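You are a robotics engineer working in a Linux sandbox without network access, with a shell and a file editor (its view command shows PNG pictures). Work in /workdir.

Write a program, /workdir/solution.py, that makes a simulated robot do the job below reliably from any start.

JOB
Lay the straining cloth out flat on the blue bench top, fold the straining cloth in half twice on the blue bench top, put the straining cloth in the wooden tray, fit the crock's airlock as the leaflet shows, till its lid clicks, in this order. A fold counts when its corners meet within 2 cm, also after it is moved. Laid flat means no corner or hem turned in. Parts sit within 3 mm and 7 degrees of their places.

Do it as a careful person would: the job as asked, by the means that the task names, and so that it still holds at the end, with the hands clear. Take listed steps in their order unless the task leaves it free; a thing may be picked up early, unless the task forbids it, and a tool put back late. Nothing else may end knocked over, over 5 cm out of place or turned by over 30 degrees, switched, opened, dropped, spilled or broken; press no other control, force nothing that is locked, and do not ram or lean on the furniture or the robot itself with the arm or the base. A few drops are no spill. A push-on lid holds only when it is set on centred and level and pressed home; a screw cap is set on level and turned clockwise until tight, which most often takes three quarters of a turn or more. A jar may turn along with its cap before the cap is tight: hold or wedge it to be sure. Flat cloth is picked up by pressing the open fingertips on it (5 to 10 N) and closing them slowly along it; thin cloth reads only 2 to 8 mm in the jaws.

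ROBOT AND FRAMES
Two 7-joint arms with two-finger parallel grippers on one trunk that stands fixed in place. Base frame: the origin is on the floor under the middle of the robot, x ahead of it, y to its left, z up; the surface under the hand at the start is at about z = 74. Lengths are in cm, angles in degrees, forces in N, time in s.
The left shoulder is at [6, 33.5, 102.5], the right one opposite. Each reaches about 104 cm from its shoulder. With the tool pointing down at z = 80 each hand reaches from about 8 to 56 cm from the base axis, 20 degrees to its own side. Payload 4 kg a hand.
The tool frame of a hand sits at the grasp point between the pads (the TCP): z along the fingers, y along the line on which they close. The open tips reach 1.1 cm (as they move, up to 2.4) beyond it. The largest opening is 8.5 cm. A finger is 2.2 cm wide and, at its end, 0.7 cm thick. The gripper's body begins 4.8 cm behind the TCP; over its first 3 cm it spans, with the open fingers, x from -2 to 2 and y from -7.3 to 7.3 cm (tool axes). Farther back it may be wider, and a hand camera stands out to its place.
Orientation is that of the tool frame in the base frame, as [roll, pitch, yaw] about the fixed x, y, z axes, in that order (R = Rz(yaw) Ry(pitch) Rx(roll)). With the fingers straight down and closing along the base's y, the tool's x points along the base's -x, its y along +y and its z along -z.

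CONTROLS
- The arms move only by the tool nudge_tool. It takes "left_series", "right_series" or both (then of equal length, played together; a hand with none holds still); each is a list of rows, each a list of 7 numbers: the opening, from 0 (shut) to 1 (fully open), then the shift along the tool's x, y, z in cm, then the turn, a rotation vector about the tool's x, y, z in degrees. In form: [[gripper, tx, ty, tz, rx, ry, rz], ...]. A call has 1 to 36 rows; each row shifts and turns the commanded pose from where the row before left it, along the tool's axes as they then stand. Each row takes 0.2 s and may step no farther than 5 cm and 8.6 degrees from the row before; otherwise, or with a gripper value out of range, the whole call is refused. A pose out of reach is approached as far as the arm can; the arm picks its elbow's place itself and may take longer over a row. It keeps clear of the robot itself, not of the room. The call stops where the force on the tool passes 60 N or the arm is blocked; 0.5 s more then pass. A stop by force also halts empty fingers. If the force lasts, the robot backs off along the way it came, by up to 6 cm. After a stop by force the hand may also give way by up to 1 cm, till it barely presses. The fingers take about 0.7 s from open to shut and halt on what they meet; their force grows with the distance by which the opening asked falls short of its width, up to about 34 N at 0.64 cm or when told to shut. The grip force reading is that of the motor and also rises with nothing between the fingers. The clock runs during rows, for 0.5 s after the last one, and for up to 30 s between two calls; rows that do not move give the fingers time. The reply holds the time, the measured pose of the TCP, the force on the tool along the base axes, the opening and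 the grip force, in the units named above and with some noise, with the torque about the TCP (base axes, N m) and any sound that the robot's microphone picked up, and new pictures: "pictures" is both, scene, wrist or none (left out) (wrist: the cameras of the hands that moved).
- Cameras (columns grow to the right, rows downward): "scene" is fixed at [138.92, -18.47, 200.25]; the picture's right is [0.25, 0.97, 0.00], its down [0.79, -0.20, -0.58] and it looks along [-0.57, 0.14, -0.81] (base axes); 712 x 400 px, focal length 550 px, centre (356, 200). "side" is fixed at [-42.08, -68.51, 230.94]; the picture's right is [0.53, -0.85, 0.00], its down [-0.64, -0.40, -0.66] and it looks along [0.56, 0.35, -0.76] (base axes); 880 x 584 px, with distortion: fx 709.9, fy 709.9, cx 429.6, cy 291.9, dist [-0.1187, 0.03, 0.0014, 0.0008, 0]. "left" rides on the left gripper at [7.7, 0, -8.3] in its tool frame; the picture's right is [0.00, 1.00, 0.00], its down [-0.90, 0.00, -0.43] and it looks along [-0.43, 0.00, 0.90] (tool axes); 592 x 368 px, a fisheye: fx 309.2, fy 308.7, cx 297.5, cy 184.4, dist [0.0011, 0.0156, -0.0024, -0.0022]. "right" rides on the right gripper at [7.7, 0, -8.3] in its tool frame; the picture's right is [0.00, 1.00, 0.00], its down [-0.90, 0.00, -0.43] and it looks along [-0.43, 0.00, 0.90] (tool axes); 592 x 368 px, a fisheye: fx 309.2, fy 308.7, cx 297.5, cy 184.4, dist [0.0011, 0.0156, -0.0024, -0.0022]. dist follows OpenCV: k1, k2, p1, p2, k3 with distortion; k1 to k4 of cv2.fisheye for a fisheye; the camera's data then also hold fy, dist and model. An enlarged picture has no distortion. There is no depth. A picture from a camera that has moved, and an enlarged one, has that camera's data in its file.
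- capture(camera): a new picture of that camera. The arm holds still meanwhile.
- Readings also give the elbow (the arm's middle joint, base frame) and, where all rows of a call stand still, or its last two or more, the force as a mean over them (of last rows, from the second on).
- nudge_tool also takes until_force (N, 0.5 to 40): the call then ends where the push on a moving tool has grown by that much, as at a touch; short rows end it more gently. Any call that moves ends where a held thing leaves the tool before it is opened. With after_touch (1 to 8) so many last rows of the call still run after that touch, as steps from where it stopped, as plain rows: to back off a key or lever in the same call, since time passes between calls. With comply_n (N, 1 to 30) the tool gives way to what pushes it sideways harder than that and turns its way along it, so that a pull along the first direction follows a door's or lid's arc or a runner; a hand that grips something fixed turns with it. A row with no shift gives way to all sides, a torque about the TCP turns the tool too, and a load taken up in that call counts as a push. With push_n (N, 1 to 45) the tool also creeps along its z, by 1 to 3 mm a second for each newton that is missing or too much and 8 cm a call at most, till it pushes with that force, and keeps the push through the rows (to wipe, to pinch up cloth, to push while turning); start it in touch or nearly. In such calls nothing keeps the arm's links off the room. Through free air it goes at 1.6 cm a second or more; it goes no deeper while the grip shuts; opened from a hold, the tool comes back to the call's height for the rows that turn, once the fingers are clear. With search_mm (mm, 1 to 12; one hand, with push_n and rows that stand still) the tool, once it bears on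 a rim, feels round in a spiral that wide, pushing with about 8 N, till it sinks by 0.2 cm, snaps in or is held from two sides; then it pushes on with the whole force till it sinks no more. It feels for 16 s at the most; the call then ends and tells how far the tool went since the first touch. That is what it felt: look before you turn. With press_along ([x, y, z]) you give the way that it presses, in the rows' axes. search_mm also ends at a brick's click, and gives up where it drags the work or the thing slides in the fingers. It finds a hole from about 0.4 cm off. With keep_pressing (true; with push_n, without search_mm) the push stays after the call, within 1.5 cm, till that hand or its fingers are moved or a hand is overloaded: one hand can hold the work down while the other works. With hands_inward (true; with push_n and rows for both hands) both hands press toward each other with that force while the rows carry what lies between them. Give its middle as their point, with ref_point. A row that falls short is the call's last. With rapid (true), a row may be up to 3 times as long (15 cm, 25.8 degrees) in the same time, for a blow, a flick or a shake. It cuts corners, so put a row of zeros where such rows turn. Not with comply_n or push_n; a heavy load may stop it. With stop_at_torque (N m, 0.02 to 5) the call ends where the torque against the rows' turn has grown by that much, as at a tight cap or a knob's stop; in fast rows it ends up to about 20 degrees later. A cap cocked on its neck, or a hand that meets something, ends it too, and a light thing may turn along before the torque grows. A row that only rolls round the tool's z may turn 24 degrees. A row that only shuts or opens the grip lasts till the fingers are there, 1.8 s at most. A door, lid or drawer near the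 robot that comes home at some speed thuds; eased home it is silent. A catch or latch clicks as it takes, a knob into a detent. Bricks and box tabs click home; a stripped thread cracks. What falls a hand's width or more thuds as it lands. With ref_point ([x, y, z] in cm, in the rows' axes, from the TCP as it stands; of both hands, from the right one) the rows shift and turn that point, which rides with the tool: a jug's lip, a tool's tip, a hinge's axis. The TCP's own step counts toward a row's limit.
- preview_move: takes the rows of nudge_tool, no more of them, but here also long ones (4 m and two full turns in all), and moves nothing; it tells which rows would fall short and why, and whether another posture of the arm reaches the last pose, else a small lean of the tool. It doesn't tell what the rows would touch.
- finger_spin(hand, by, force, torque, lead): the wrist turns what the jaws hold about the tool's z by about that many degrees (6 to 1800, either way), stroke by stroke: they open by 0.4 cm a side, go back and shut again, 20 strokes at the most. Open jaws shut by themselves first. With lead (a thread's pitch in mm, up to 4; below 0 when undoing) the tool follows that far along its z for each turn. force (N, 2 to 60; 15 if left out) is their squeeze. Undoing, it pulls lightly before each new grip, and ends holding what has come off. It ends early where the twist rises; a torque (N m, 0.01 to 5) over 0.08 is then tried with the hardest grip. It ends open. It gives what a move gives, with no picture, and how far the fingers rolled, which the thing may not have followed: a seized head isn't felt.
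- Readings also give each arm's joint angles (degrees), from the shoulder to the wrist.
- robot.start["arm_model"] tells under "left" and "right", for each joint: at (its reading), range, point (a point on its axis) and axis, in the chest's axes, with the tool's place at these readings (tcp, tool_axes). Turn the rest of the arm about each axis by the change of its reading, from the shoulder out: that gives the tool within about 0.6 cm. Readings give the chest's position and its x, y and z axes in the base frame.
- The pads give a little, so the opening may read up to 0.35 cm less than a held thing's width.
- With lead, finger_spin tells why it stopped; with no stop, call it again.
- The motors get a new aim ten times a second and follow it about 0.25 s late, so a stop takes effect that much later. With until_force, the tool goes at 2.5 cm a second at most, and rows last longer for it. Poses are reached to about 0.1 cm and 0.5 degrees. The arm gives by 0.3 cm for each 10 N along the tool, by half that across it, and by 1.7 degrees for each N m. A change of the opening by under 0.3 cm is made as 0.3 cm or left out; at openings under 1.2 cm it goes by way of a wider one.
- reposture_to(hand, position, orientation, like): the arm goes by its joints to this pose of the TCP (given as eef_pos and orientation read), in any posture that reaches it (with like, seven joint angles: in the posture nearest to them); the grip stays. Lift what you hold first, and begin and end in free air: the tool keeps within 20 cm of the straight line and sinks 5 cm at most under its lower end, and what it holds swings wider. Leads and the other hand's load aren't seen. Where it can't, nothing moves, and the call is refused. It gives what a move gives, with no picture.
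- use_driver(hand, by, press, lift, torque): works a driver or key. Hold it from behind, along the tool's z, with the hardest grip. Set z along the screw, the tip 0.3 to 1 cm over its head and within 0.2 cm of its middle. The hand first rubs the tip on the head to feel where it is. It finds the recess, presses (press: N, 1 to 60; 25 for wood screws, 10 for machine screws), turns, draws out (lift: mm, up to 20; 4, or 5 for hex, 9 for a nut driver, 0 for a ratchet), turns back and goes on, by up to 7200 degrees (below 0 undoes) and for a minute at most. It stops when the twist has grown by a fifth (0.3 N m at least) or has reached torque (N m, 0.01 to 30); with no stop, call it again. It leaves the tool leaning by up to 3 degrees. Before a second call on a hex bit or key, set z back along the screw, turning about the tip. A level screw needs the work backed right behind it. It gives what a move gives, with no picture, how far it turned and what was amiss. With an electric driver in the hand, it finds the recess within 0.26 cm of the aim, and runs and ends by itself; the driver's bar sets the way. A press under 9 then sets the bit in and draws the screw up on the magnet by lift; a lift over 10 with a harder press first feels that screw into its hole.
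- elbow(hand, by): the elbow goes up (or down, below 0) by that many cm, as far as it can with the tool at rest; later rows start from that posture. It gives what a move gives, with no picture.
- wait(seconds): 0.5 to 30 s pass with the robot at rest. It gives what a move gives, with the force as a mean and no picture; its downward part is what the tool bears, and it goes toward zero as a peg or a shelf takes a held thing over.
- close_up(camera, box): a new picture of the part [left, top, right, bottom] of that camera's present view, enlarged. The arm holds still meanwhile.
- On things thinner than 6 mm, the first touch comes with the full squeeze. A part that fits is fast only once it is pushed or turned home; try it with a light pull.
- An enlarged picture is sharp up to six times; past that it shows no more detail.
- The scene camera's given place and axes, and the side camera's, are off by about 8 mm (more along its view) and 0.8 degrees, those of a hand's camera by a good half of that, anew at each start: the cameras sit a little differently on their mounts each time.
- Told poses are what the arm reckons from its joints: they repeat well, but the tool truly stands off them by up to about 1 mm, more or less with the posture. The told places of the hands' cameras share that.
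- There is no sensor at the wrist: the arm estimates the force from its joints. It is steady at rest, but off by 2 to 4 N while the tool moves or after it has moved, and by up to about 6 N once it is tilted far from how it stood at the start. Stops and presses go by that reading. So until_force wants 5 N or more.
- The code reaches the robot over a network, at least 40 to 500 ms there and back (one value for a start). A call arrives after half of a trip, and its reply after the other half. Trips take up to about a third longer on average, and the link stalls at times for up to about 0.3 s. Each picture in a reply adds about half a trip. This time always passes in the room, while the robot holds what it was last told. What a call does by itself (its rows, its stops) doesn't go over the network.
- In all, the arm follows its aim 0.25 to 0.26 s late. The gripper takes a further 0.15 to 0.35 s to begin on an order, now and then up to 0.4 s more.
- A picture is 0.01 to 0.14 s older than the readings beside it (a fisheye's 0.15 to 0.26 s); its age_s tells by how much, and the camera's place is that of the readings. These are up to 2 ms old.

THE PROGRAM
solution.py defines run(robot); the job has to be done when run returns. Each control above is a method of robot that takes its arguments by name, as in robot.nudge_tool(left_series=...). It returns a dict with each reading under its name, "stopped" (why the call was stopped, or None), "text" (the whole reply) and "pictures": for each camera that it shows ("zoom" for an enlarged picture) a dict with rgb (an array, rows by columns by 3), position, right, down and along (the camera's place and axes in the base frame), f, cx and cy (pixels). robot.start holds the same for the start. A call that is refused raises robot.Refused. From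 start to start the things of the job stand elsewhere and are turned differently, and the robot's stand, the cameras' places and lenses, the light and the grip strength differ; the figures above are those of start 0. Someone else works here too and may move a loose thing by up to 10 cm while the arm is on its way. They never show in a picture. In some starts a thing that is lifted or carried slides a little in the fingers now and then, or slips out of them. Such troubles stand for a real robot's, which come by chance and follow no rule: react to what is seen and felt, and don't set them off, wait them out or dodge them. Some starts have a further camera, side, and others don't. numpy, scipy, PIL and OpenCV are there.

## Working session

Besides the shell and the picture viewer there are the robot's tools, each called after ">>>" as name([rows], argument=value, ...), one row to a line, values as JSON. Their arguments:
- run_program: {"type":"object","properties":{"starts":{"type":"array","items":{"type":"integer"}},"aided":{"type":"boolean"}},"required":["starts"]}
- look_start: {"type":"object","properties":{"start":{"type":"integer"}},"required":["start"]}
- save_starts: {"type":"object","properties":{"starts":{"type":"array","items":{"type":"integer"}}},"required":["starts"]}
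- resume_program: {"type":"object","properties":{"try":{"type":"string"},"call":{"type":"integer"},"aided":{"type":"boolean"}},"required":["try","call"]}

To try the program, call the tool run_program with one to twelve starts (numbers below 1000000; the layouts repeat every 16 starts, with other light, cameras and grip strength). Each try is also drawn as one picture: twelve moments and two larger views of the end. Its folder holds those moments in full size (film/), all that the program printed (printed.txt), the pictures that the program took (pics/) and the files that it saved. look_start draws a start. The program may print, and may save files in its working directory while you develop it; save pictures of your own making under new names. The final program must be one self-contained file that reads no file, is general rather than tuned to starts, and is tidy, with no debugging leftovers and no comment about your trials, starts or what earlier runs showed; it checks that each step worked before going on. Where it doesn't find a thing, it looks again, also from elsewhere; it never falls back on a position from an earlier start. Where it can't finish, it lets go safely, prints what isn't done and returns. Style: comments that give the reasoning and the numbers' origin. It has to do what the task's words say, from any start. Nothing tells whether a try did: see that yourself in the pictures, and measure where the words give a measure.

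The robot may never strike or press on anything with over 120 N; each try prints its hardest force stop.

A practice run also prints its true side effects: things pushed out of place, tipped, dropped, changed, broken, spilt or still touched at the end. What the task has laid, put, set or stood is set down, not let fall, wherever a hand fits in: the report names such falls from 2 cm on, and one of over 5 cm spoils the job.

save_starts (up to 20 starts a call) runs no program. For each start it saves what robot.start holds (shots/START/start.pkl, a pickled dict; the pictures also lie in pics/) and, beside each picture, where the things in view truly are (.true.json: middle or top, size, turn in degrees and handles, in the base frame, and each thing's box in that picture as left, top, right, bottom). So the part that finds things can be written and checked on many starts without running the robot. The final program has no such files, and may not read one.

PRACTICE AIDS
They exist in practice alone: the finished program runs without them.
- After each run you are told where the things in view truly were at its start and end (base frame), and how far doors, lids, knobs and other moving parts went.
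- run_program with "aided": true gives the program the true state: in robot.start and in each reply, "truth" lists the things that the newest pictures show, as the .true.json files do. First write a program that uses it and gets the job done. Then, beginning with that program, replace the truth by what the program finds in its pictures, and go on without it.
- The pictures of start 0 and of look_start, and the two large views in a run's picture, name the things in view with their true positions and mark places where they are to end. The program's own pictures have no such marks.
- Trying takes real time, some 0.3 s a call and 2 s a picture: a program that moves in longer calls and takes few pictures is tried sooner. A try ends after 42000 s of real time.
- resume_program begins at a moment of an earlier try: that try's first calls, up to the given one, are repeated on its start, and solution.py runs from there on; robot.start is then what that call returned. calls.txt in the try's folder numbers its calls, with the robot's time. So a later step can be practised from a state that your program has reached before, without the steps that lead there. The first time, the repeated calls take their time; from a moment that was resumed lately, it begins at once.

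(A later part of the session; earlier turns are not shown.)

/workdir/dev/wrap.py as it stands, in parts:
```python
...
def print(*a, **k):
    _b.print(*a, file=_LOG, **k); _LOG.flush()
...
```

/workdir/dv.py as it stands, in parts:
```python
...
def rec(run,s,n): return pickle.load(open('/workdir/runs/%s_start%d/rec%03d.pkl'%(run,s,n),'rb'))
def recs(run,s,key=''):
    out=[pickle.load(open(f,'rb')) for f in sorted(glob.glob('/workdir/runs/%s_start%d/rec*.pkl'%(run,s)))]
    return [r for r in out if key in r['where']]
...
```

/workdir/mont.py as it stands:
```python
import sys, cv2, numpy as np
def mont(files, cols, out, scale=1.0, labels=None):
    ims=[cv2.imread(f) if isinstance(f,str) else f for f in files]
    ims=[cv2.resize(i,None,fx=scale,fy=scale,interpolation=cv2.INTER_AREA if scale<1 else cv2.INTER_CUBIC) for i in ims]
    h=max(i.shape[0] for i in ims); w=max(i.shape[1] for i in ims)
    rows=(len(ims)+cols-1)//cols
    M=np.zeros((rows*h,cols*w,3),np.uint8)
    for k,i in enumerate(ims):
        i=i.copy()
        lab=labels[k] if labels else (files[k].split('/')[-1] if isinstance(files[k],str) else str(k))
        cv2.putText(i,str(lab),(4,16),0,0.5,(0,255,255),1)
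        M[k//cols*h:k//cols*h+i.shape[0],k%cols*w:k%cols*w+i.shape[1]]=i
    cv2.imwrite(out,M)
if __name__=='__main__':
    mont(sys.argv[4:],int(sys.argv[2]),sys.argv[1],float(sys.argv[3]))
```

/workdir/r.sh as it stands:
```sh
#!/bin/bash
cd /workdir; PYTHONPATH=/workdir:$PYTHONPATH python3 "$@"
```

```bash
cd /workdir; grep -n "CLOTH END" runs/015_start7/log.txt | cut -c1-100; awk '/CLOTH END/{f=1} f' runs/015_start7/log.txt | cut -c1-210 | head -90
```

```text
135:CLOTH END 259.9 {'fit the bung', 'put it in the tray', 'fit the lid', 'fold it twice', 'fit the 
CLOTH END 259.9 {'fit the bung', 'put it in the tray', 'fit the lid', 'fold it twice', 'fit the cup', 'lay the cloth flat', 'fit the ring', 'fit the float'} {'name': 'straining cloth', 'centre': [57.9, -7.9, 74
  #99 t262.6 rest | l p[49.0, 31.0, 102.0] F[0, -1, 2] g8.52/0 J[-13, 20, -21, 89, 8, 73, -10] | r p[48.7, -31.1, 102.0] F[1, 1, 0] g8.52/0 J[-16, 20, -25, 90, 9, 73, -11]
  #100 t263.6 rest | l p[49.0, 31.0, 102.0] F[1, -1, 2] g8.52/0 J[-13, 20, -21, 89, 8, 73, -10] | r p[48.8, -31.1, 102.0] F[1, 1, 0] g8.52/0 J[-16, 20, -25, 89, 9, 73, -11]
  #101 t266.4 see_things<fit | l p[56.8, 23.9, 111.1] F[1, 2, 1] g8.52/0 J[-4, 12, -22, 88, 14, 58, -22]
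  #102 capture whole<see_things<fit
  #103 t269.9 see_things<fit | l p[62.8, 45.8, 111.2] F[1, 1, 2] g8.52/0 J[-30, 21, -20, 76, 2, 60, 12]
  #104 capture whole<see_things<fit
crock 0.77 ring 0.82 lid 0.88 block 0.83 bung 0.47 cup 0.57 float 0.78   #105 t274.3 reach_standing<pick<fit | l p[56.0, 38.3, 85.2] F[-1, 2, 1] g7.20/0 J[-24, 36, -22, 100, 10, 39, 30]
  #106 close_up enlarged<locate<reach_standing
ROUND guess [56.12 38.2  75.1 ] got [56.08 38.16 75.1 ] axis [0. 0. 1.] 0.68 None [('green neck ring', [56.1, 38.1, 74.5], [74.0, 75.1], 0)]
  #107 t276.3 pick<fit | l p[56.0, 38.2, 78.2] F[0, 1, 0] g7.20/0 J[-22, 43, -18, 103, 13, 29, 28]
  #108 t277.9 pick<fit | l p[56.0, 38.2, 76.2] F[-1, 0, 2] g7.20/0 J[-21, 45, -17, 103, 13, 26, 28]
  #109 t280.1 pick<fit | l p[56.0, 38.2, 76.3] F[-1, 0, 4] g5.60/29 J[-22, 45, -17, 103, 13, 26, 28]
  #110 t282.9 fit | l p[65.5, 39.0, 95.5] F[-1, 2, 2] g5.60/29 J[-14, 37, -13, 73, 8, 61, 0]
  #111 t284.2 sight<insert<fit | l p[65.5, 39.0, 93.9] F[-2, 0, 2] g5.60/29 J[-14, 38, -13, 75, 9, 58, 0]
  #112 close_up enlarged<locate<sight
ROUND guess [65.6  38.99 92.77] got [65.58 39.   92.77] axis [-0. -0.  1.] 0.74 ('free', array([65.57, 39.  , 92.74]), 0.75) [('green neck ring', [65.7, 39.0, 92.2], [91.7, 92.8], 0)]
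  #113 close_up enlarged<locate<sight
ROUND guess [70.57 39.   89.2 ] got [70.36 38.79 89.2 ] axis [0. 0. 1.] 0.78 None [('cider crock', [70.5, 38.8, 81.6], [74.0, 89.2], 0)]
  #114 t287.2 insert<fit | l p[70.3, 38.8, 92.2] F[-1, 0, 1] g5.60/29 J[-11, 45, -12, 64, 9, 62, 0]
  #115 t290.6 insert<fit | l p[70.3, 38.9, 89.1] F[0, 0, 3] g5.60/29 J[-11, 47, -12, 67, 9, 58, 0]
sunk ring 2.39 [-0.04  0.04 -0.02]
  #116 t292.9 seat_home<fit | l p[70.0, 38.8, 93.0] F[0, 2, 0] g6.92/0 J[-11, 44, -12, 64, 9, 63, 0]
  #117 t294.5 seat_home<fit | l p[65.3, 38.8, 93.9] F[0, 1, 1] g7.60/0 J[-14, 38, -14, 75, 9, 58, -1]
  #118 close_up enlarged<locate<seat_home
ROUND guess [70.36 38.79 87.9 ] got [70.41 38.85 87.9 ] axis [0. 0. 1.] 0.75 ('free', array([70.41, 38.85, 87.9 ]), 0.75) [('green neck ring', [70.5, 38.8, 87.3], [86.8, 87.9], 0)]
  #119 t298.2 reach_standing<pick<fit | l p[54.8, 57.4, 87.0] F[-1, 0, 2] g5.20/0 J[-38, 37, -14, 91, 5, 44, 24]
  #120 close_up enlarged<locate<reach_standing
ROUND guess [54.91 57.39 76.8 ] got [54.75 57.57 76.8 ] axis [0. 0. 1.] 0.84 None [('rubber bung', [54.9, 57.5, 75.4], [74.0, 76.8], 0)]
  #121 t300.3 pick<fit | l p[54.7, 57.6, 80.2] F[1, 1, 3] g5.20/0 J[-37, 43, -12, 94, 6, 34, 24]
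  #122 t302.1 pick<fit | l p[54.6, 57.5, 77.9] F[0, 1, 1] g5.20/0 J[-37, 45, -12, 95, 7, 31, 24]
  #123 t304.7 pick<fit | l p[54.6, 57.5, 78.0] F[0, 1, 1] g3.28/17 J[-37, 45, -12, 95, 7, 31, 24]
  #124 t308.9 fit | l p[65.3, 38.9, 97.1] F[1, 2, 1] g3.28/17 J[-13, 36, -12, 72, 7, 63, 1]
  #125 t310.1 sight<insert<fit | l p[65.3, 38.9, 95.7] F[1, 1, 2] g3.28/17 J[-13, 36, -12, 73, 8, 61, 1]
  #126 close_up enlarged<locate<sight
ROUND guess [65.43 38.89 94.53] got [65.19 38.89 94.09] axis [ 0. -0.  1.] 0.78 ('free', array([65.19, 38.89, 94.09]), 0.78) [('rubber bung', [65.5, 38.9, 93.1], [91.7, 94.5], 0)]
  #127 close_up enlarged<locate<sight
ROUND guess [70.36 38.79 89.2 ] got [70.36 38.79 89.2 ] axis [0. 0. 1.] 0.80 None [('cider crock', [70.5, 38.8, 81.6], [74.0, 89.2], 0)]
  #128 t313.0 insert<fit | l p[70.6, 38.9, 94.3] F[2, 2, 1] g3.28/16 J[-11, 45, -12, 61, 9, 66, 0]
  #129 t315.8 insert<fit | l p[70.3, 38.8, 92.8] F[1, 0, 1] g3.28/17 J[-11, 45, -12, 63, 9, 63, 0] | stopped in row 10 (left hand): the force on the tool changed by as much as was asked; the commanded pose now 
sunk bung 0.77 [-0.19 -0.12  0.02]
  #130 t318.6 push<seat_home<fit | l p[70.3, 38.8, 92.2] F[-7, 0, 14] g3.28/18 J[-11, 45, -12, 64, 9, 62, 0]
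  #131 t319.6 push<seat_home<fit | l p[70.3, 38.8, 92.2] F[-2, 1, 6] g3.28/18 J[-11, 45, -12, 64, 9, 62, 0]
  #132 t322.3 seat_home<fit | l p[70.0, 38.7, 95.6] F[0, -1, 1] g4.92/0 J[-11, 43, -12, 61, 8, 67, 0]
  #133 t324.6 seat_home<fit | l p[65.5, 38.7, 95.7] F[1, 1, 2] g5.60/0 J[-13, 37, -12, 73, 8, 61, 0]
  #134 close_up enlarged<locate<seat_home
ROUND guess [70.36 38.79 90.4 ] got [70.48 38.77 90.98] axis [0. 0. 1.] 0.88 ('free', array([70.48, 38.77, 90.98]), 0.88) [('rubber bung', [70.6, 38.7, 89.6], [88.2, 91.1], 1)]
  #135 t328.1 seat_home<fit | l p[71.1, 38.8, 94.2] F[0, 1, 0] g0.00/20 J[-11, 45, -11, 59, 8, 66, 0]
  #136 t329.2 seat_home<fit | l p[71.1, 38.8, 94.3] F[0, 1, 0] g0.00/21 J[-11, 45, -11, 59, 8, 66, 0]
  #137 t330.4 seat_home<fit | l p[71.0, 38.8, 94.7] F[0, 0, 0] g0.00/20 J[-11, 45, -11, 59, 8, 67, 1]
  #138 t333.2 push<seat_home<fit | l p[71.0, 38.8, 92.9] F[-12, 0, 40] g0.00/19 J[-10, 45, -11, 62, 8, 63, 0]
  #139 t334.3 push<seat_home<fit | l p[71.0, 38.8, 92.9] F[3, 2, 18] g0.00/21 J[-11, 45, -11, 63, 8, 62, 0]
  #140 t335.4 seat_home<fit | l p[70.6, 38.7, 95.4] F[1, 2, 0] g0.00/20 J[-11, 44, -11, 60, 8, 67, 1]
  #141 t337.0 seat_home<fit | l p[65.1, 38.8, 94.8] F[1, 0, 2] g5.64/0 J[-13, 36, -12, 75, 7, 59, 1]
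  #142 t338.1 seat_home<fit | l p[65.1, 38.8, 94.7] F[1, 0, 2] g5.64/0 J[-13, 37, -12, 75, 7, 59, 1]
  #143 t339.3 seat_home<fit | l p[65.5, 38.8, 96.1] F[-1, 1, 2] g5.64/0 J[-12, 36, -12, 73, 7, 62, 1]
  #144 close_up enlarged<locate<seat_home
ROUND guess [70.36 38.79 90.4 ] got [70.43 38.81 90.4 ] axis [0. 0. 1.] 0.87 ('free', array([70.43, 38.81, 90.38]), 0.87) [('rubber bung', [70.5, 38.8, 89.0], [87.6, 90.4], 0)]
  #145 t343.2 reach_standing<pick<fit | l p[55.9, 25.8, 89.0] F[0, 0, 1] g5.04/0 J[-12, 33, -25, 96, 10, 45, 30]
  #146 close_up enlarged<locate<reach_standing
ROUND guess [56.04 25.71 80.4 ] got [56.63 24.27 80.4 ] axis [0. 0. 1.] 0.38 None [('airlock cup', [55.3, 25.8, 75.7], [73.4, 78.0], 90)]
  #147 t346.6 reach_lying_cup<pick<fit | l p[50.7, 25.7, 93.3] F[-1, 1, 1] g8.52/0 J[13, 14, 0, 121, 14, 21, -25]
  #148 close_up enlarged<reach_lying_cup<pick
  #149 t351.2 reach_lying_cup<pick<fit | l p[55.8, 24.1, 86.2] F[2, -1, 1] g5.04/0 J[12, 46, -13, 76, 26, 74, 38]
  #150 t352.4 pick<fit | l p[55.8, 24.1, 81.2] F[1, 1, 3] g5.04/0 J[13, 50, -12, 79, 27, 68, 36]
  #151 t355.1 pick<fit | l p[55.8, 24.1, 77.2] F[2, -2, 1] g5.04/0 J[13, 54, -11, 80, 28, 63, 34]
  #152 t357.7 pick<fit | l p[55.8, 24.1, 77.2] F[2, -2, 1] g3.36/28 J[13, 54, -11, 80, 28, 63, 34]
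  #153 t365.9 fit | l p[56.4, 38.9, 99.7] F[1, 3, 2] g3.32/28 J[-65, 62, -86, 145, 152, 69, -110]
  #154 t366.9 sight<insert<fit | l p[56.6, 38.8, 99.0] F[3, 3, 1] g3.32/29 J[-65, 65, -87, 145, 152, 71, -107] | left hand out of reach, approached as far as the arm can: row 1 (row 1: joint 4 at its end (1 is 
  #155 t368.0 sight<insert<fit | l p[56.6, 38.8, 99.0] F[3, 3, 1] g3.32/28 J[-65, 65, -87, 145, 152, 71, -107]
  #156 t369.0 sight<insert<fit | l p[56.5, 39.0, 98.8] F[3, 2, 2] g3.32/29 J[-65, 65, -87, 145, 153, 71, -107] | left hand out of reach, approached as far as the arm can: row 1 (row 1: joint 4 at its end (1 is 
  #157 t370.0 sight<insert<fit | l p[56.6, 38.9, 98.6] F[2, 2, 2] g3.32/28 J[-64, 66, -87, 145, 153, 72, -107] | left hand out of reach, approached as far as the arm can: row 1 (row 1: joint 4 at its end (1 is 
  #158 close_up enlarged<locate<sight
ROUND guess [58.08 38.94 99.88] got [57.79 38.94 99.88] axis [0.02 0.02 1.  ] 0.70 ('free', array([57.96, 38.93, 99.63]), 0.81) [('airlock cup', [58.1, 38.9, 96.9], [93.3, 100.4], 1)]
  #159 close_up enlarged<locate<sight
ROUND guess [70.36 38.79 90.4 ] got [70.33 38.79 90.4 ] axis [0. 0. 1.] 0.72 None [('rubber bung', [70.5, 38.8, 89.0], [87.6, 90.4], 0)]
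  #160 t374.1 insert<fit | l p[69.2, 38.7, 96.2] F[0, 2, 4] g3.32/28 J[-55, 73, -81, 124, 156, 62, -99]
  #161 t376.4 insert<fit | l p[69.1, 38.8, 95.7] F[2, 3, 4] g3.32/28 J[-55, 74, -80, 124, 158, 63, -99] | stopped in row 7 (left hand): the force on the tool changed by as much as was asked; the commanded pose 
sunk cup -0.14 [-0.02  0.08  0.06]
  #162 t377.6 insert<fit | l p[69.1, 38.8, 98.0] F[1, 3, 2] g3.32/28 J[-56, 70, -83, 124, 153, 61, -98]
  #163 t379.4 sight<insert<fit | l p[56.9, 38.8, 98.0] F[2, 3, 2] g3.32/28 J[-63, 68, -86, 145, 153, 73, -106]
  #164 close_up enlarged<locate<sight
ROUND guess [58.06 38.84 99.24] got [57.9  38.85 99.24] axis [-0.02 -0.03  1.  ] 0.71 ('free', array([58.07, 38.84, 98.95]), 0.82) [('airlock cup', [58.3, 38.8, 96.2], [92.6, 99.9], 4)]
  #165 close_up enlarged<locate<sight
ROUND guess [70.33 38.79 90.4 ] got [70.31 38.78 90.4 ] axis [0. 0. 1.] 0.74 None [('rubber bung', [70.5, 38.8, 89.0], [87.6, 90.4], 0)]
  #166 t383.3 insert<fit | l p[69.3, 38.6, 96.2] F[2, 1, 5] g3.32/28 J[-55, 72, -82, 123, 153, 60, -99]
  #167 t385.4 insert<fit | l p[69.3, 38.8, 95.7] F[0, 3, 5] g3.32/28 J[-55, 73, -81, 123, 154, 61, -99] | stopped in row 6 (left hand): the force on the tool changed by as much as was asked; the commanded pose 
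sunk cup -0.15 [-0.01  0.05  0.04]
  #168 t386.8 insert<fit | l p[69.3, 38.8, 98.1] F[2, 2, 2] g3.32/28 J[-56, 70, -83, 123, 150, 59, -98]
  #169 t388.7 sight<insert<fit | l p[57.1, 38.8, 98.1] F[0, 2, 3] g3.32/29 J[-63, 68, -87, 145, 153, 73, -105]
```

```bash
cd /workdir; awk '/CLOTH END/{f=1} f' runs/015_start11/log.txt | grep -n -i -A32 "sunk cup" | cut -c1-260 | tail -60; ls runs/015_start11 | head -20
```

```text
76:sunk cup 1.82 [ 0.01 -0.03 -0.09]
77-  #140 t313.8 push<seat_home<fit | l p[69.3, 7.3, 94.1] F[-8, 7, 28] g3.40/36 J[25, 49, 2, 50, 3, 70, -25]
78-  #141 t314.7 push<seat_home<fit | l p[69.3, 7.3, 94.1] F[0, 3, 15] g3.40/36 J[25, 49, 2, 51, 3, 70, -25]
79-  #142 t317.2 seat_home<fit | l p[68.6, 7.2, 96.8] F[-1, 1, 0] g4.66/0 J[25, 49, 2, 47, 3, 76, -25]
80-  #143 t319.2 seat_home<fit | l p[63.8, 7.0, 97.6] F[-1, 0, -1] g5.37/0 J[27, 41, 2, 60, 4, 70, -27]
81-  #144 t320.1 seat_home<fit | l p[63.8, 7.0, 97.6] F[-1, 0, -1] g5.37/0 J[27, 41, 2, 60, 4, 70, -27]
82-  #145 t321.1 seat_home<fit | l p[64.2, 7.1, 98.9] F[-1, 1, -1] g5.37/0 J[26, 41, 1, 58, 3, 72, -26]
83-  #146 close_up enlarged<locate<seat_home
84-ROUND guess [69.56  7.15 94.6 ] got [69.69  7.29 94.6 ] axis [0. 0. 1.] 0.87 ('free', array([69.69,  7.3 , 94.49]), 0.88) [('airlock cup', [69.8, 7.3, 91.7], [88.2, 95.2], 0)]
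85-  #147 t324.1 reach_standing<pick<fit | l p[56.5, 24.1, 88.3] F[-1, 0, 1] g3.44/0 J[13, 29, 2, 104, 3, 33, -13]
86-  #148 close_up enlarged<locate<reach_standing
87-ROUND guess [56.78 24.13 78.  ] got [56.99 24.21 78.  ] axis [0. 0. 1.] 0.78 None [('yellow float', [57.2, 24.3, 76.0], [74.0, 78.0], 0)]
88-  #149 t325.7 pick<fit | l p[56.7, 24.1, 81.4] F[-1, 1, 0] g3.44/0 J[13, 36, 2, 107, 3, 22, -14]
89-  #150 t327.4 pick<fit | l p[56.7, 24.1, 79.2] F[0, 0, 0] g3.44/0 J[13, 39, 2, 108, 3, 19, -14]
90-  #151 t329.6 pick<fit | l p[56.7, 24.1, 79.2] F[-1, -1, 1] g1.92/28 J[13, 39, 2, 108, 3, 19, -14]
91-  #152 t330.9 fit | l p[56.8, 24.1, 87.9] F[-1, 2, 0] g1.04/0 J[13, 29, 2, 104, 3, 32, -13] | stopped in row 3 (left hand): the held thing left the tool; the commanded pose is now the measured one
92-Fitting the airlock: a move was stopped: stopped in row 3 (left hand): the held thing left the tool; the commanded pose i
93-  #153 t332.9 put_back<fit | l p[56.8, 24.1, 93.0] F[0, 2, -1] g3.48/0 J[13, 25, 2, 100, 3, 41, -13]
94-  #154 t335.6 see_things<fit | l p[46.8, 4.1, 111.3] F[-1, 1, 0] g8.47/0 J[43, 12, -4, 86, 21, 65, -53]
95-  #155 capture whole<see_things<fit
96-  #156 t337.9 see_things<fit | l p[52.8, 26.1, 111.2] F[-1, 1, 0] g8.47/0 J[18, 4, 8, 96, 5, 55, -12]
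97-  #157 capture whole<see_things<fit
98-crock 0.47 lid 0.87 block 0.79 float 0.69   #158 t341.1 reach_standing<pick<fit | l p[59.1, 22.7, 88.4] F[0, 2, 0] g3.48/0 J[17, 31, 6, 98, 0, 35, -12]
99-  #159 close_up enlarged<locate<reach_standing
100-ROUND guess [59.42 22.76 78.  ] got [61.04 23.17 78.  ] axis [0. 0. 1.] 0.53 None [('yellow float', [60.2, 23.3, 74.9], [74.0, 75.8], 90)]
101-Fitting the airlock: the float is not where it was seen
102-  #160 t343.3 put_back<fit | l p[59.1, 22.8, 93.4] F[-1, 1, -2] g3.48/0 J[17, 27, 6, 95, 0, 43, -12]
103-  #161 t345.7 see_things<fit | l p[46.7, 4.2, 111.3] F[0, 0, 0] g8.47/0 J[48, 12, 2, 87, 19, 64, -51]
104-  #162 capture whole<see_things<fit
105-  #163 t348.0 see_things<fit | l p[52.7, 26.1, 111.1] F[0, 0, -1] g8.47/0 J[23, 4, 13, 96, 4, 55, -11]
106-  #164 capture whole<see_things<fit
107-crock 0.47 lid 0.87 block 0.78 float 0.7   #165 t351.2 reach_standing<pick<fit | l p[59.1, 22.7, 88.3] F[-2, 0, 0] g3.48/0 J[21, 32, 13, 99, -7, 36, -5]
108-  #166 close_up enlarged<locate<reach_standing
c019.jpg
c032.jpg
c041.jpg
c055.jpg
calls.txt
film
film.png
log.txt
pics
printed.txt
rec002.pkl
rec003.pkl
rec005.pkl
rec006.pkl
rec008.pkl
rec010.pkl
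rec017.pkl
rec019.pkl
rec027.pkl
rec032.pkl
```

```bash
cd /workdir; ls runs | sed 's/_start.*//' | uniq -c | tr '\n' ' '; echo; grep -l "held thing left" runs/*/log.txt runs/*/printed.txt runs/*/calls.txt 2>/dev/null; grep -h "held thing left" runs/*/log.txt runs/*/printed.txt | cut -c1-200; cat runs/015_start11/printed.txt | head -30; head -5 runs/015_start11/calls.txt | cut -c1-300; grep -h "ROUND" runs/015_start*/log.txt | grep -v "crock" | wc -l
```

```text
      1 002       1 003       6 004       4 005      12 006       1 007       1 008       1 009       1 010      12 011      12 012       1 013       1 014      12 015 
runs/009_start2/log.txt
runs/010_start12/log.txt
runs/011_start10/log.txt
runs/012_start1/log.txt
runs/012_start3/log.txt
runs/012_start5/log.txt
runs/012_start8/log.txt
runs/015_start11/log.txt
 up l t 47.0 [41.85, 1.94, 81.22] [180, 0, -172] F [0.3, 1.1, -2.9] gap 0.0 30.3 stopped in row 3 (left hand): the held thing left the tool; 
 up r t 47.0 [45.98, -26.7, 81.46] [180, 0, -172] F [0.8, 1.8, -2.0] gap 0.17 38.3 stopped in row 3 (left hand): the held thing left the tool; 
 up l t 58.1 [41.1, 1.12, 80.81] [-180, 0, -172] F [2.4, 1.8, -0.9] gap 0.0 27.5 stopped in row 3 (right hand): the held thing left the tool;
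 up r t 58.1 [45.38, -27.79, 80.86] [180, 0, -172] F [1.2, 0.4, -0.9] gap 0.0 31.1 stopped in row 3 (right hand): the held thing left the tool;
 up l t 83.7 [41.12, 0.86, 80.83] [180, 0, -172] F [-0.5, -0.9, -0.9] gap 0.0 33.3 stopped in row 3 (left hand): the held thing left the tool; 
 up r t 83.7 [45.27, -27.81, 80.78] [-180, 0, -172] F [-1.3, -1.1, -1.1] gap 0.21 42.6 stopped in row 3 (left hand): the held thing left the tool; 
 up l t 57.2 [50.58, 4.06, 80.68] [180, 0, -89] F [-0.4, 0.8, -0.1] gap 0.19 23.6 stopped in row 3 (right hand): the held thing left the tool;
 up r t 57.2 [51.09, -28.01, 80.71] [180, 0, 91] F [0.9, -0.5, -0.7] gap 0.0 18.7 stopped in row 3 (right hand): the held thing left the tool;
 up l t 148.7 [45.76, 2.62, 80.91] [-180, 15, 176] F [-0.7, 0.6, 0.6] gap 0.0 33.0 stopped in row 3 (left hand): the held thing left the tool; 
 up r t 148.7 [44.02, -25.33, 80.9] [-180, 15, 176] F [0.0, -0.3, 0.1] gap 0.24 16.8 stopped in row 3 (left hand): the held thing left the tool; 
up l t 94.0 [74.14, 5.45, 81.26] [180, -15, -42] F [-0.4, 0.0, -0.3] gap 0.41 33.2 stopped in row 2 (right hand): the held thing left the tool;
up r t 94.0 [75.96, -11.68, 80.98] [-180, -15, 48] F [-0.5, -1.8, -3.3] gap 0.0 22.7 stopped in row 2 (right hand): the held thing left the tool;
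OFF 0 {'left': [40.3, 30.67], 'right': [41.77, 18.08]} stopped in row 4 (left hand): the held thing left the tool; the commanded pose is now the measured one [] [[55.4, 36.3, 13.8, 96.6, 7.2, 45.6, -8
OFF 0 {'left': [42.35, 44.38], 'right': [38.08, 32.52]} stopped in row 3 (left hand): the held thing left the tool; the commanded pose is now the measured one [] [[50.1, 57.2, -0.3, 57.4, 15.3, 70.8, 
OFF 0 {'left': [20.04, 36.07], 'right': [20.51, 22.9]} stopped in row 10 (left hand): the held thing left the tool; the commanded pose is now the measured one [] [[35.7, 42.1, 4.7, 51.3, 3.3, 76.6, -7
OFF 0 {'left': [42.38, 37.61], 'right': [41.42, 24.43]} stopped in row 3 (left hand): the held thing left the tool; the commanded pose is now the measured one [] [[-102.8, -67.1, -104.2, 82.4, -54.3, 
OFF 0 {'left': [40.84, 12.9], 'right': [35.06, 13.42]} stopped in row 4 (left hand): the held thing left the tool; the commanded pose is now the measured one [] [[-130.0, -71.8, -115.7, 43.2, -54.3, 6
OFF 0 {'left': [42.56, 31.36], 'right': [33.23, 14.61]} stopped in row 3 (left hand): the held thing left the tool; the commanded pose is now the measured one [] [[-131.8, -69.8, -124.9, 47.7, -59.9, 
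OFF 0 {'left': [38.66, 40.11], 'right': [43.2, 14.07]} stopped in row 4 (right hand): the held thing left the tool; the commanded pose is now the measured one [] [[50.5, 62.2, 5.2, 49.7, 0.6, 35.3, -1
  #152 t330.9 fit | l p[56.8, 24.1, 87.9] F[-1, 2, 0] g1.04/0 J[13, 29, 2, 104, 3, 32, -13] | stopped in row 3 (left hand): the held thing left the tool; the commanded pose is now the measured one
Fitting the airlock: a move was stopped: stopped in row 3 (left hand): the held thing left the tool; the commanded pose i
1 3.5 s nudge_tool
2 3.6 s capture
3 3.9 s capture
4 7.5 s nudge_tool
5 7.7 s capture
231
```

```bash
cd /workdir; cat > t8.py <<'E'
from dv import *
ims=[]
for n in (148,159,166):
    r=rec('015',11,n); ims.append(np.ascontiguousarray(r['pictures']['zoom']['rgb'][...,::-1])); print(ims[-1].shape,[ (k,t.get('centre'),t.get('size'),t.get('yaw'),t.get('tilt')) for k,t in r['truth'].items()])
h=420
cv2.imwrite('v/a.png',np.hstack([cv2.resize(i,(int(i.shape[1]*h/i.shape[0]),h)) for i in ims]))
E
./r.sh t8.py
```

```text
(592, 592, 3) [('straining cloth', [38.2, -28.4, 73.5], None, None, None), ('blue bench top_top', None, [124.0, 68.0], -90.0, None), ('wooden tray_top', None, [24.4, 25.4], -101.0, None), ('cider crock', [69.7, 7.4, 81.6], [11.5, 11.5, 15.2], -26.0, 0), ('green neck ring', [69.6, 7.3, 87.3], [5.5, 5.5, 1.1], 156.0, 0), ('rubber bung', [69.8, 7.3, 89.0], [3.5, 3.5, 2.8], -58.0, 0), ('airlock cup', [69.8, 7.3, 91.7], [3.4, 3.4, 7.0], 156.0, 0), ('yellow float', [57.2, 24.3, 76.0], [1.8, 1.8, 4.0], 123.0, 0), ('red airlock lid', [49.4, 8.1, 75.1], [4.1, 4.1, 2.2], 70.0, 0), ('drilled block', [40.5, 26.1, 75.5], [6.4, 6.4, 3.0], -90.0, 0), ('wooden tray', [54.2, -43.8, 75.7], [26.0, 27.0, 3.5], -101.0, 0), ('airlock leaflet', [89.9, 25.1, 87.3], [42.0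, 19.3, 26.5], -90.0, 0)]
(592, 592, 3) [('straining cloth', [38.2, -28.4, 73.5], None, None, None), ('blue bench top_top', None, [124.0, 68.0], -90.0, None), ('wooden tray_top', None, [24.4, 25.4], -101.0, None), ('cider crock', [69.7, 7.4, 81.6], [11.5, 11.5, 15.2], -26.0, 0), ('green neck ring', [69.6, 7.3, 87.3], [5.5, 5.5, 1.1], 156.0, 0), ('rubber bung', [69.8, 7.3, 89.0], [3.5, 3.5, 2.8], -58.0, 0), ('airlock cup', [69.8, 7.3, 91.7], [3.4, 3.4, 7.0], 156.0, 0), ('yellow float', [60.2, 23.3, 74.9], [1.8, 1.8, 4.0], -179.0, 90), ('red airlock lid', [49.4, 8.1, 75.1], [4.1, 4.1, 2.2], 70.0, 0), ('drilled block', [40.5, 26.1, 75.5], [6.4, 6.4, 3.0], -90.0, 0), ('wooden tray', [54.2, -43.8, 75.7], [26.0, 27.0, 3.5], -101.0, 0), ('airlock leaflet', [89.9, 25.1, 87.3], [42.0, 19.3, 26.5], -90.0, 0)]
(592, 592, 3) [('straining cloth', [38.2, -28.4, 73.5], None, None, None), ('blue bench top_top', None, [124.0, 68.0], -90.0, None), ('wooden tray_top', None, [24.4, 25.4], -101.0, None), ('cider crock', [69.7, 7.4, 81.6], [11.5, 11.5, 15.2], -26.0, 0), ('green neck ring', [69.6, 7.3, 87.3], [5.5, 5.5, 1.1], 156.0, 0), ('rubber bung', [69.8, 7.3, 89.0], [3.5, 3.5, 2.8], -58.0, 0), ('airlock cup', [69.8, 7.3, 91.7], [3.4, 3.4, 7.0], 156.0, 0), ('yellow float', [60.2, 23.3, 74.9], [1.8, 1.8, 4.0], -179.0, 90), ('red airlock lid', [49.4, 8.1, 75.1], [4.1, 4.1, 2.2], 70.0, 0), ('drilled block', [40.5, 26.1, 75.5], [6.4, 6.4, 3.0], -90.0, 0), ('wooden tray', [54.2, -43.8, 75.7], [26.0, 27.0, 3.5], -101.0, 0), ('airlock leaflet', [89.9, 25.1, 87.3], [42.0, 19.3, 26.5], -90.0, 0)]
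```

View /workdir/v/a.png

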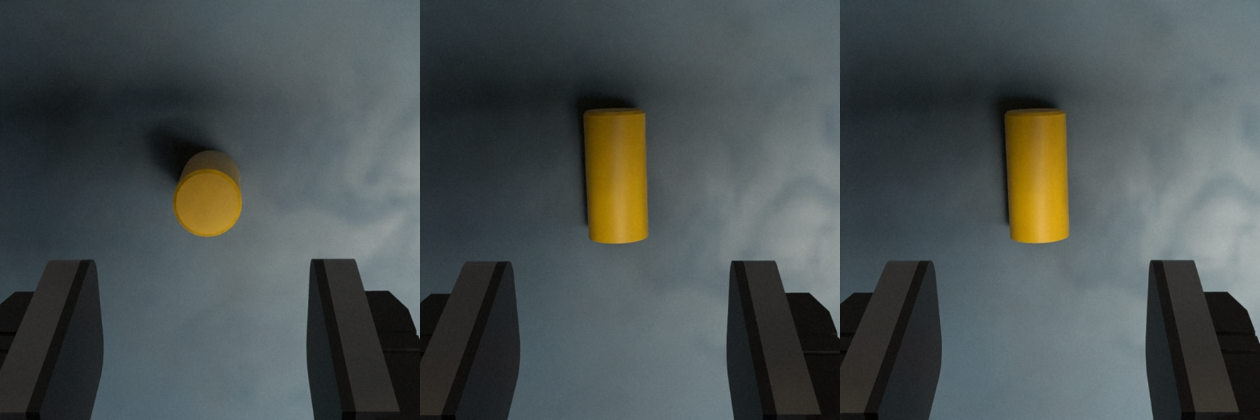

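View /workdir/start0/pics/000_left.png

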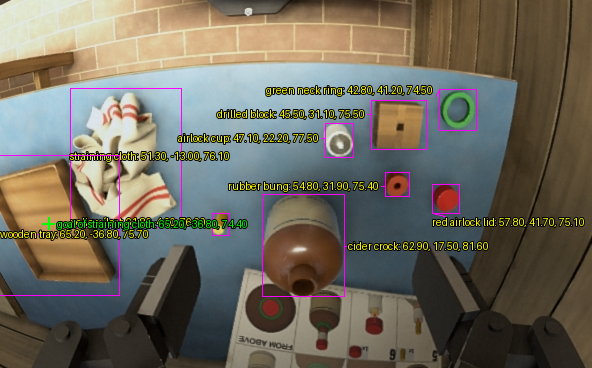

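```bash
cd /workdir; ls pics v | head -50; python3 - <<'E'
import pickle
L=pickle.load(open('/tmp/layouts.pkl','rb'))
for i in sorted(L) if isinstance(L,dict) else range(len(L)):
    T=L[i]; b=T['blue bench top_top']['top']; e=b[0]-34.8
    print(i,'edge %.0f yb %.0f'%(e,b[1]),' '.join('%s(%.0f,%.0f%s)'%(k.split()[-1],T[k]['centre'][0]-e,T[k]['centre'][1]-b[1],',t%d y%d'%(T[k]['tilt'],T[k]['yaw']) if T[k].get('tilt') else '') for k in ('cider crock','green neck ring','rubber bung','airlock cup','yellow float','red airlock lid','drilled block','straining cloth','wooden tray')))
E
```

```text
pics:

v:
a.png
b.png
cm.png
cm1.png
cm2.png
cm3.png
cm_a.png
cm_b.png
left0.png
left1.png
right0.png
right1.png
scene0.png
scene1.png
side0.png
side1.png
0 edge 37 yb -10 crock(26,27) ring(6,51) bung(18,42) cup(10,32) float(25,14) lid(21,52) block(8,41) cloth(14,-3) tray(28,-27)
1 edge 32 yb 0 crock(39,23) ring(19,28) bung(27,36) cup(16,14) float(14,36) lid(30,49) block(8,41) cloth(21,-4) tray(25,-36)
2 edge 37 yb -5 crock(37,21) ring(19,25) bung(23,34) cup(13,20,t90 y83) float(27,40) lid(26,47) block(8,41) cloth(17,-5) tray(23,-39)
3 edge 37 yb -5 crock(34,26) ring(10,16) bung(23,41) cup(27,52) float(14,31) lid(16,51) block(8,41) cloth(21,3) tray(25,-34)
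4 edge 37 yb 0 crock(36,21) ring(13,16) bung(32,45) cup(23,32) float(21,25) lid(19,43) block(8,41) cloth(18,1) tray(21,-33)
5 edge 37 yb 0 crock(33,44) ring(13,29) bung(21,52) cup(29,14) float(32,25) lid(15,22) block(8,41) cloth(16,-1) tray(21,-33)
6 edge 32 yb 0 crock(31,32) ring(4,33) bung(3,20) cup(12,32) float(5,26) lid(15,15) block(8,41) cloth(22,-2) tray(27,-31)
7 edge 42 yb 5 crock(28,34) ring(14,33) bung(13,52) cup(13,21,t90 y-164) float(15,16) lid(25,50) block(8,41) cloth(16,4) tray(28,-37)
8 edge 37 yb -10 crock(29,26) ring(14,24) bung(11,13) cup(19,40) float(24,55) lid(36,46) block(8,41) cloth(22,2) tray(31,-37)
9 edge 37 yb -10 crock(36,28) ring(24,50) bung(19,39) cup(35,45) float(4,32) lid(23,30) block(8,41) cloth(26,1) tray(27,-42)
10 edge 37 yb 0 crock(35,27) ring(6,50) bung(21,42) cup(6,27) float(32,48) lid(22,29) block(8,41) cloth(20,2) tray(32,-40)
11 edge 32 yb -15 crock(38,22) ring(14,49) bung(25,49) cup(18,15) float(25,39) lid(17,23) block(8,41) cloth(19,-2) tray(21,-28)
12 edge 42 yb -10 crock(30,28) ring(16,38) bung(17,27) cup(30,48) float(6,47) lid(18,54) block(8,41) cloth(23,2) tray(32,-33)
13 edge 32 yb -5 crock(35,21) ring(21,13) bung(4,33) cup(26,34) float(26,57) lid(18,35) block(8,41) cloth(17,-3) tray(30,-36)
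14 edge 42 yb -5 crock(26,17) ring(26,41) bung(8,54) cup(8,29) float(26,48) lid(21,32) block(8,41) cloth(16,-2) tray(28,-43)
```

```bash
cd /workdir; for n in "green neck ring" "rubber bung" "airlock cup" "yellow float" "red airlock lid"; do echo -n "$n: "; grep -h -A1 "locate<reach_standing" runs/015_start*/log.txt | grep "$n" | sed -E 's/.*\] ([0-9.]+) None.*, ([0-9]+)\)\]/\1(\2)/' | tr '\n' ' '; echo; done; awk '/CLOTH END/{f=1} f' runs/015_start2/log.txt | grep -A22 "reach_lying_cup<pick<fit" | cut -c1-170 | head -30; ls shots/0/pics 2>/dev/null | head; ls v
```

```text
green neck ring: 0.69(0) 0.68(0) 0.72(0) 0.68(0) 0.70(0) 0.71(0) 0.70(0) 0.66(0) 0.71(0) 0.70(0) 0.68(0) 0.67(0) 
rubber bung: 0.85(0) 0.84(0) 0.85(0) 0.83(0) 0.84(0) 0.84(0) 0.85(0) 0.84(0) 0.84(0) 0.84(0) 0.84(0) 0.84(0) 
airlock cup: 0.72(0) 0.73(0) 0.75(0) 0.72(0) 0.78(0) 0.36(90) 0.79(0) 0.78(0) 0.75(0) 0.78(0) 0.38(90) 0.78(0) 
yellow float: 0.74(0) 0.78(0) 0.80(0) 0.78(0) 0.53(90) 0.52(90) 0.52(90) 0.78(0) 0.82(0) 0.80(0) 0.79(0) 0.78(0) 0.74(0) 0.79(0) 0.79(0) 
red airlock lid: 0.81(0) 0.79(0) 0.77(0) 0.79(0) 0.80(0) 0.80(0) 0.78(0) 0.78(0) 0.77(0) 0.79(0) 0.79(0) 
  #144 t317.7 reach_lying_cup<pick<fit | l p[46.2, 15.3, 92.7] F[-2, -1, 0] g8.48/0 J[57, 15, 29, 123, 15, 23, -43]
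  #145 close_up enlarged<reach_lying_cup<pick
  #146 t321.3 reach_lying_cup<pick<fit | l p[52.0, 14.4, 85.4] F[-2, 2, -1] g5.00/0 J[19, 58, 1, 55, -6, 96, -10]
  #147 t322.3 pick<fit | l p[52.0, 14.4, 80.4] F[0, 2, 1] g5.00/0 J[19, 62, 1, 56, -6, 91, -9]
  #148 t323.2 pick<fit | l p[52.0, 14.4, 80.4] F[-1, 1, 1] g5.00/0 J[19, 62, 1, 56, -6, 91, -9]
  #149 t324.1 pick<fit | l p[52.1, 14.4, 81.0] F[0, 2, -1] g5.00/0 J[19, 61, 1, 56, -6, 92, -9]
  #150 t326.4 pick<fit | l p[52.1, 14.5, 77.0] F[-2, 2, 0] g5.00/0 J[19, 65, 1, 57, -6, 88, -8]
  #151 t328.5 pick<fit | l p[52.1, 14.5, 77.0] F[-2, 1, 0] g3.36/42 J[19, 65, 1, 57, -6, 88, -8]
  #152 t333.5 fit | l p[62.9, 15.6, 99.9] F[-3, -1, 1] g3.36/41 J[78, 40, 72, 123, 32, -20, -69]
  #153 t334.6 sight<insert<fit | l p[63.0, 15.7, 98.3] F[-3, 0, 2] g3.36/41 J[77, 43, 72, 124, 30, -23, -69]
  #154 close_up enlarged<locate<sight
ROUND guess [64.28 15.67 99.36] got [64.26 15.61 99.36] axis [0. 0. 1.] 0.86 ('free', array([64.25, 15.61, 99.37]), 0.86) [('airlock cup', [64.3, 15.7, 96.4], [92.9, 99.9
  #155 close_up enlarged<locate<sight
ROUND guess [74.28 15.63 90.4 ] got [74.47 15.66 90.4 ] axis [0. 0. 1.] 0.77 None [('rubber bung', [74.4, 15.7, 89.1], [87.7, 90.5], 0)]
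  #156 t337.7 insert<fit | l p[73.2, 15.7, 96.5] F[-2, 0, 1] g3.36/42 J[59, 48, 58, 107, 33, -20, -70]
  #157 t341.2 insert<fit | l p[73.1, 15.7, 93.7] F[-3, 0, 4] g3.32/41 J[60, 53, 61, 109, 31, -24, -73] | stopped in row 13 (left hand): the force on the tool changed by a
sunk cup 2.09 [ 0.02  0.05 -0.06]
  #158 t343.9 push<seat_home<fit | l p[73.1, 15.7, 93.6] F[-10, 1, 28] g3.32/42 J[61, 55, 62, 110, 28, -26, -72]
  #159 t344.8 push<seat_home<fit | l p[73.1, 15.7, 93.6] F[6, 0, 19] g3.32/41 J[61, 55, 62, 110, 27, -27, -72]
  #160 t347.3 seat_home<fit | l p[70.6, 15.7, 95.3] F[-2, -1, 1] g4.72/0 J[64, 50, 63, 113, 29, -24, -70]
  #161 t349.0 seat_home<fit | l p[62.6, 15.8, 97.0] F[0, -1, 4] g5.40/0 J[77, 46, 71, 126, 26, -26, -67]
  #162 t349.9 seat_home<fit | l p[62.5, 15.8, 97.0] F[0, -2, 3] g5.40/0 J[77, 46, 71, 126, 26, -27, -67]
  #163 t350.8 seat_home<fit | l p[63.3, 15.7, 98.3] F[-1, -2, 2] g5.40/0 J[76, 43, 70, 123, 28, -22, -67]
  #164 close_up enlarged<locate<seat_home
ROUND guess [74.47 15.66 94.6 ] got [74.42 15.6  94.6 ] axis [0. 0. 1.] 0.71 ('free', array([74.23, 15.62, 94.81]), 0.74) [('airlock cup', [74.4, 15.7, 91.7], [88.2, 95.2
000_left.json
000_left.png
000_left.true.json
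000_right.json
000_right.png
000_right.true.json
000_scene.json
000_scene.png
000_scene.true.json
000_side.json
a.png
b.png
cm.png
cm1.png
cm2.png
cm3.png
cm_a.png
cm_b.png
left0.png
left1.png
right0.png
right1.png
scene0.png
scene1.png
side0.png
side1.png
```

```bash
cd /workdir; cat > t8.py <<'E'
from dv import *
ims=[]
for s in (0,3,5):
    R=recs('015',s,'reach_standing')+recs('015',s,'locate<sight')[:8:2]
    row=[np.ascontiguousarray(r['pictures']['zoom']['rgb'][...,::-1]) for r in R[:5]]+[np.ascontiguousarray(r['pictures']['zoom']['rgb'][...,::-1]) for r in R[-3:-2]]
    ims.append(np.hstack([cv2.resize(i,(250,250)) for i in row]))
cv2.imwrite('v/a.png',np.vstack([i for i in ims if i.shape==ims[0].shape]))
E
./r.sh t8.py
```

```text
(no output)
```

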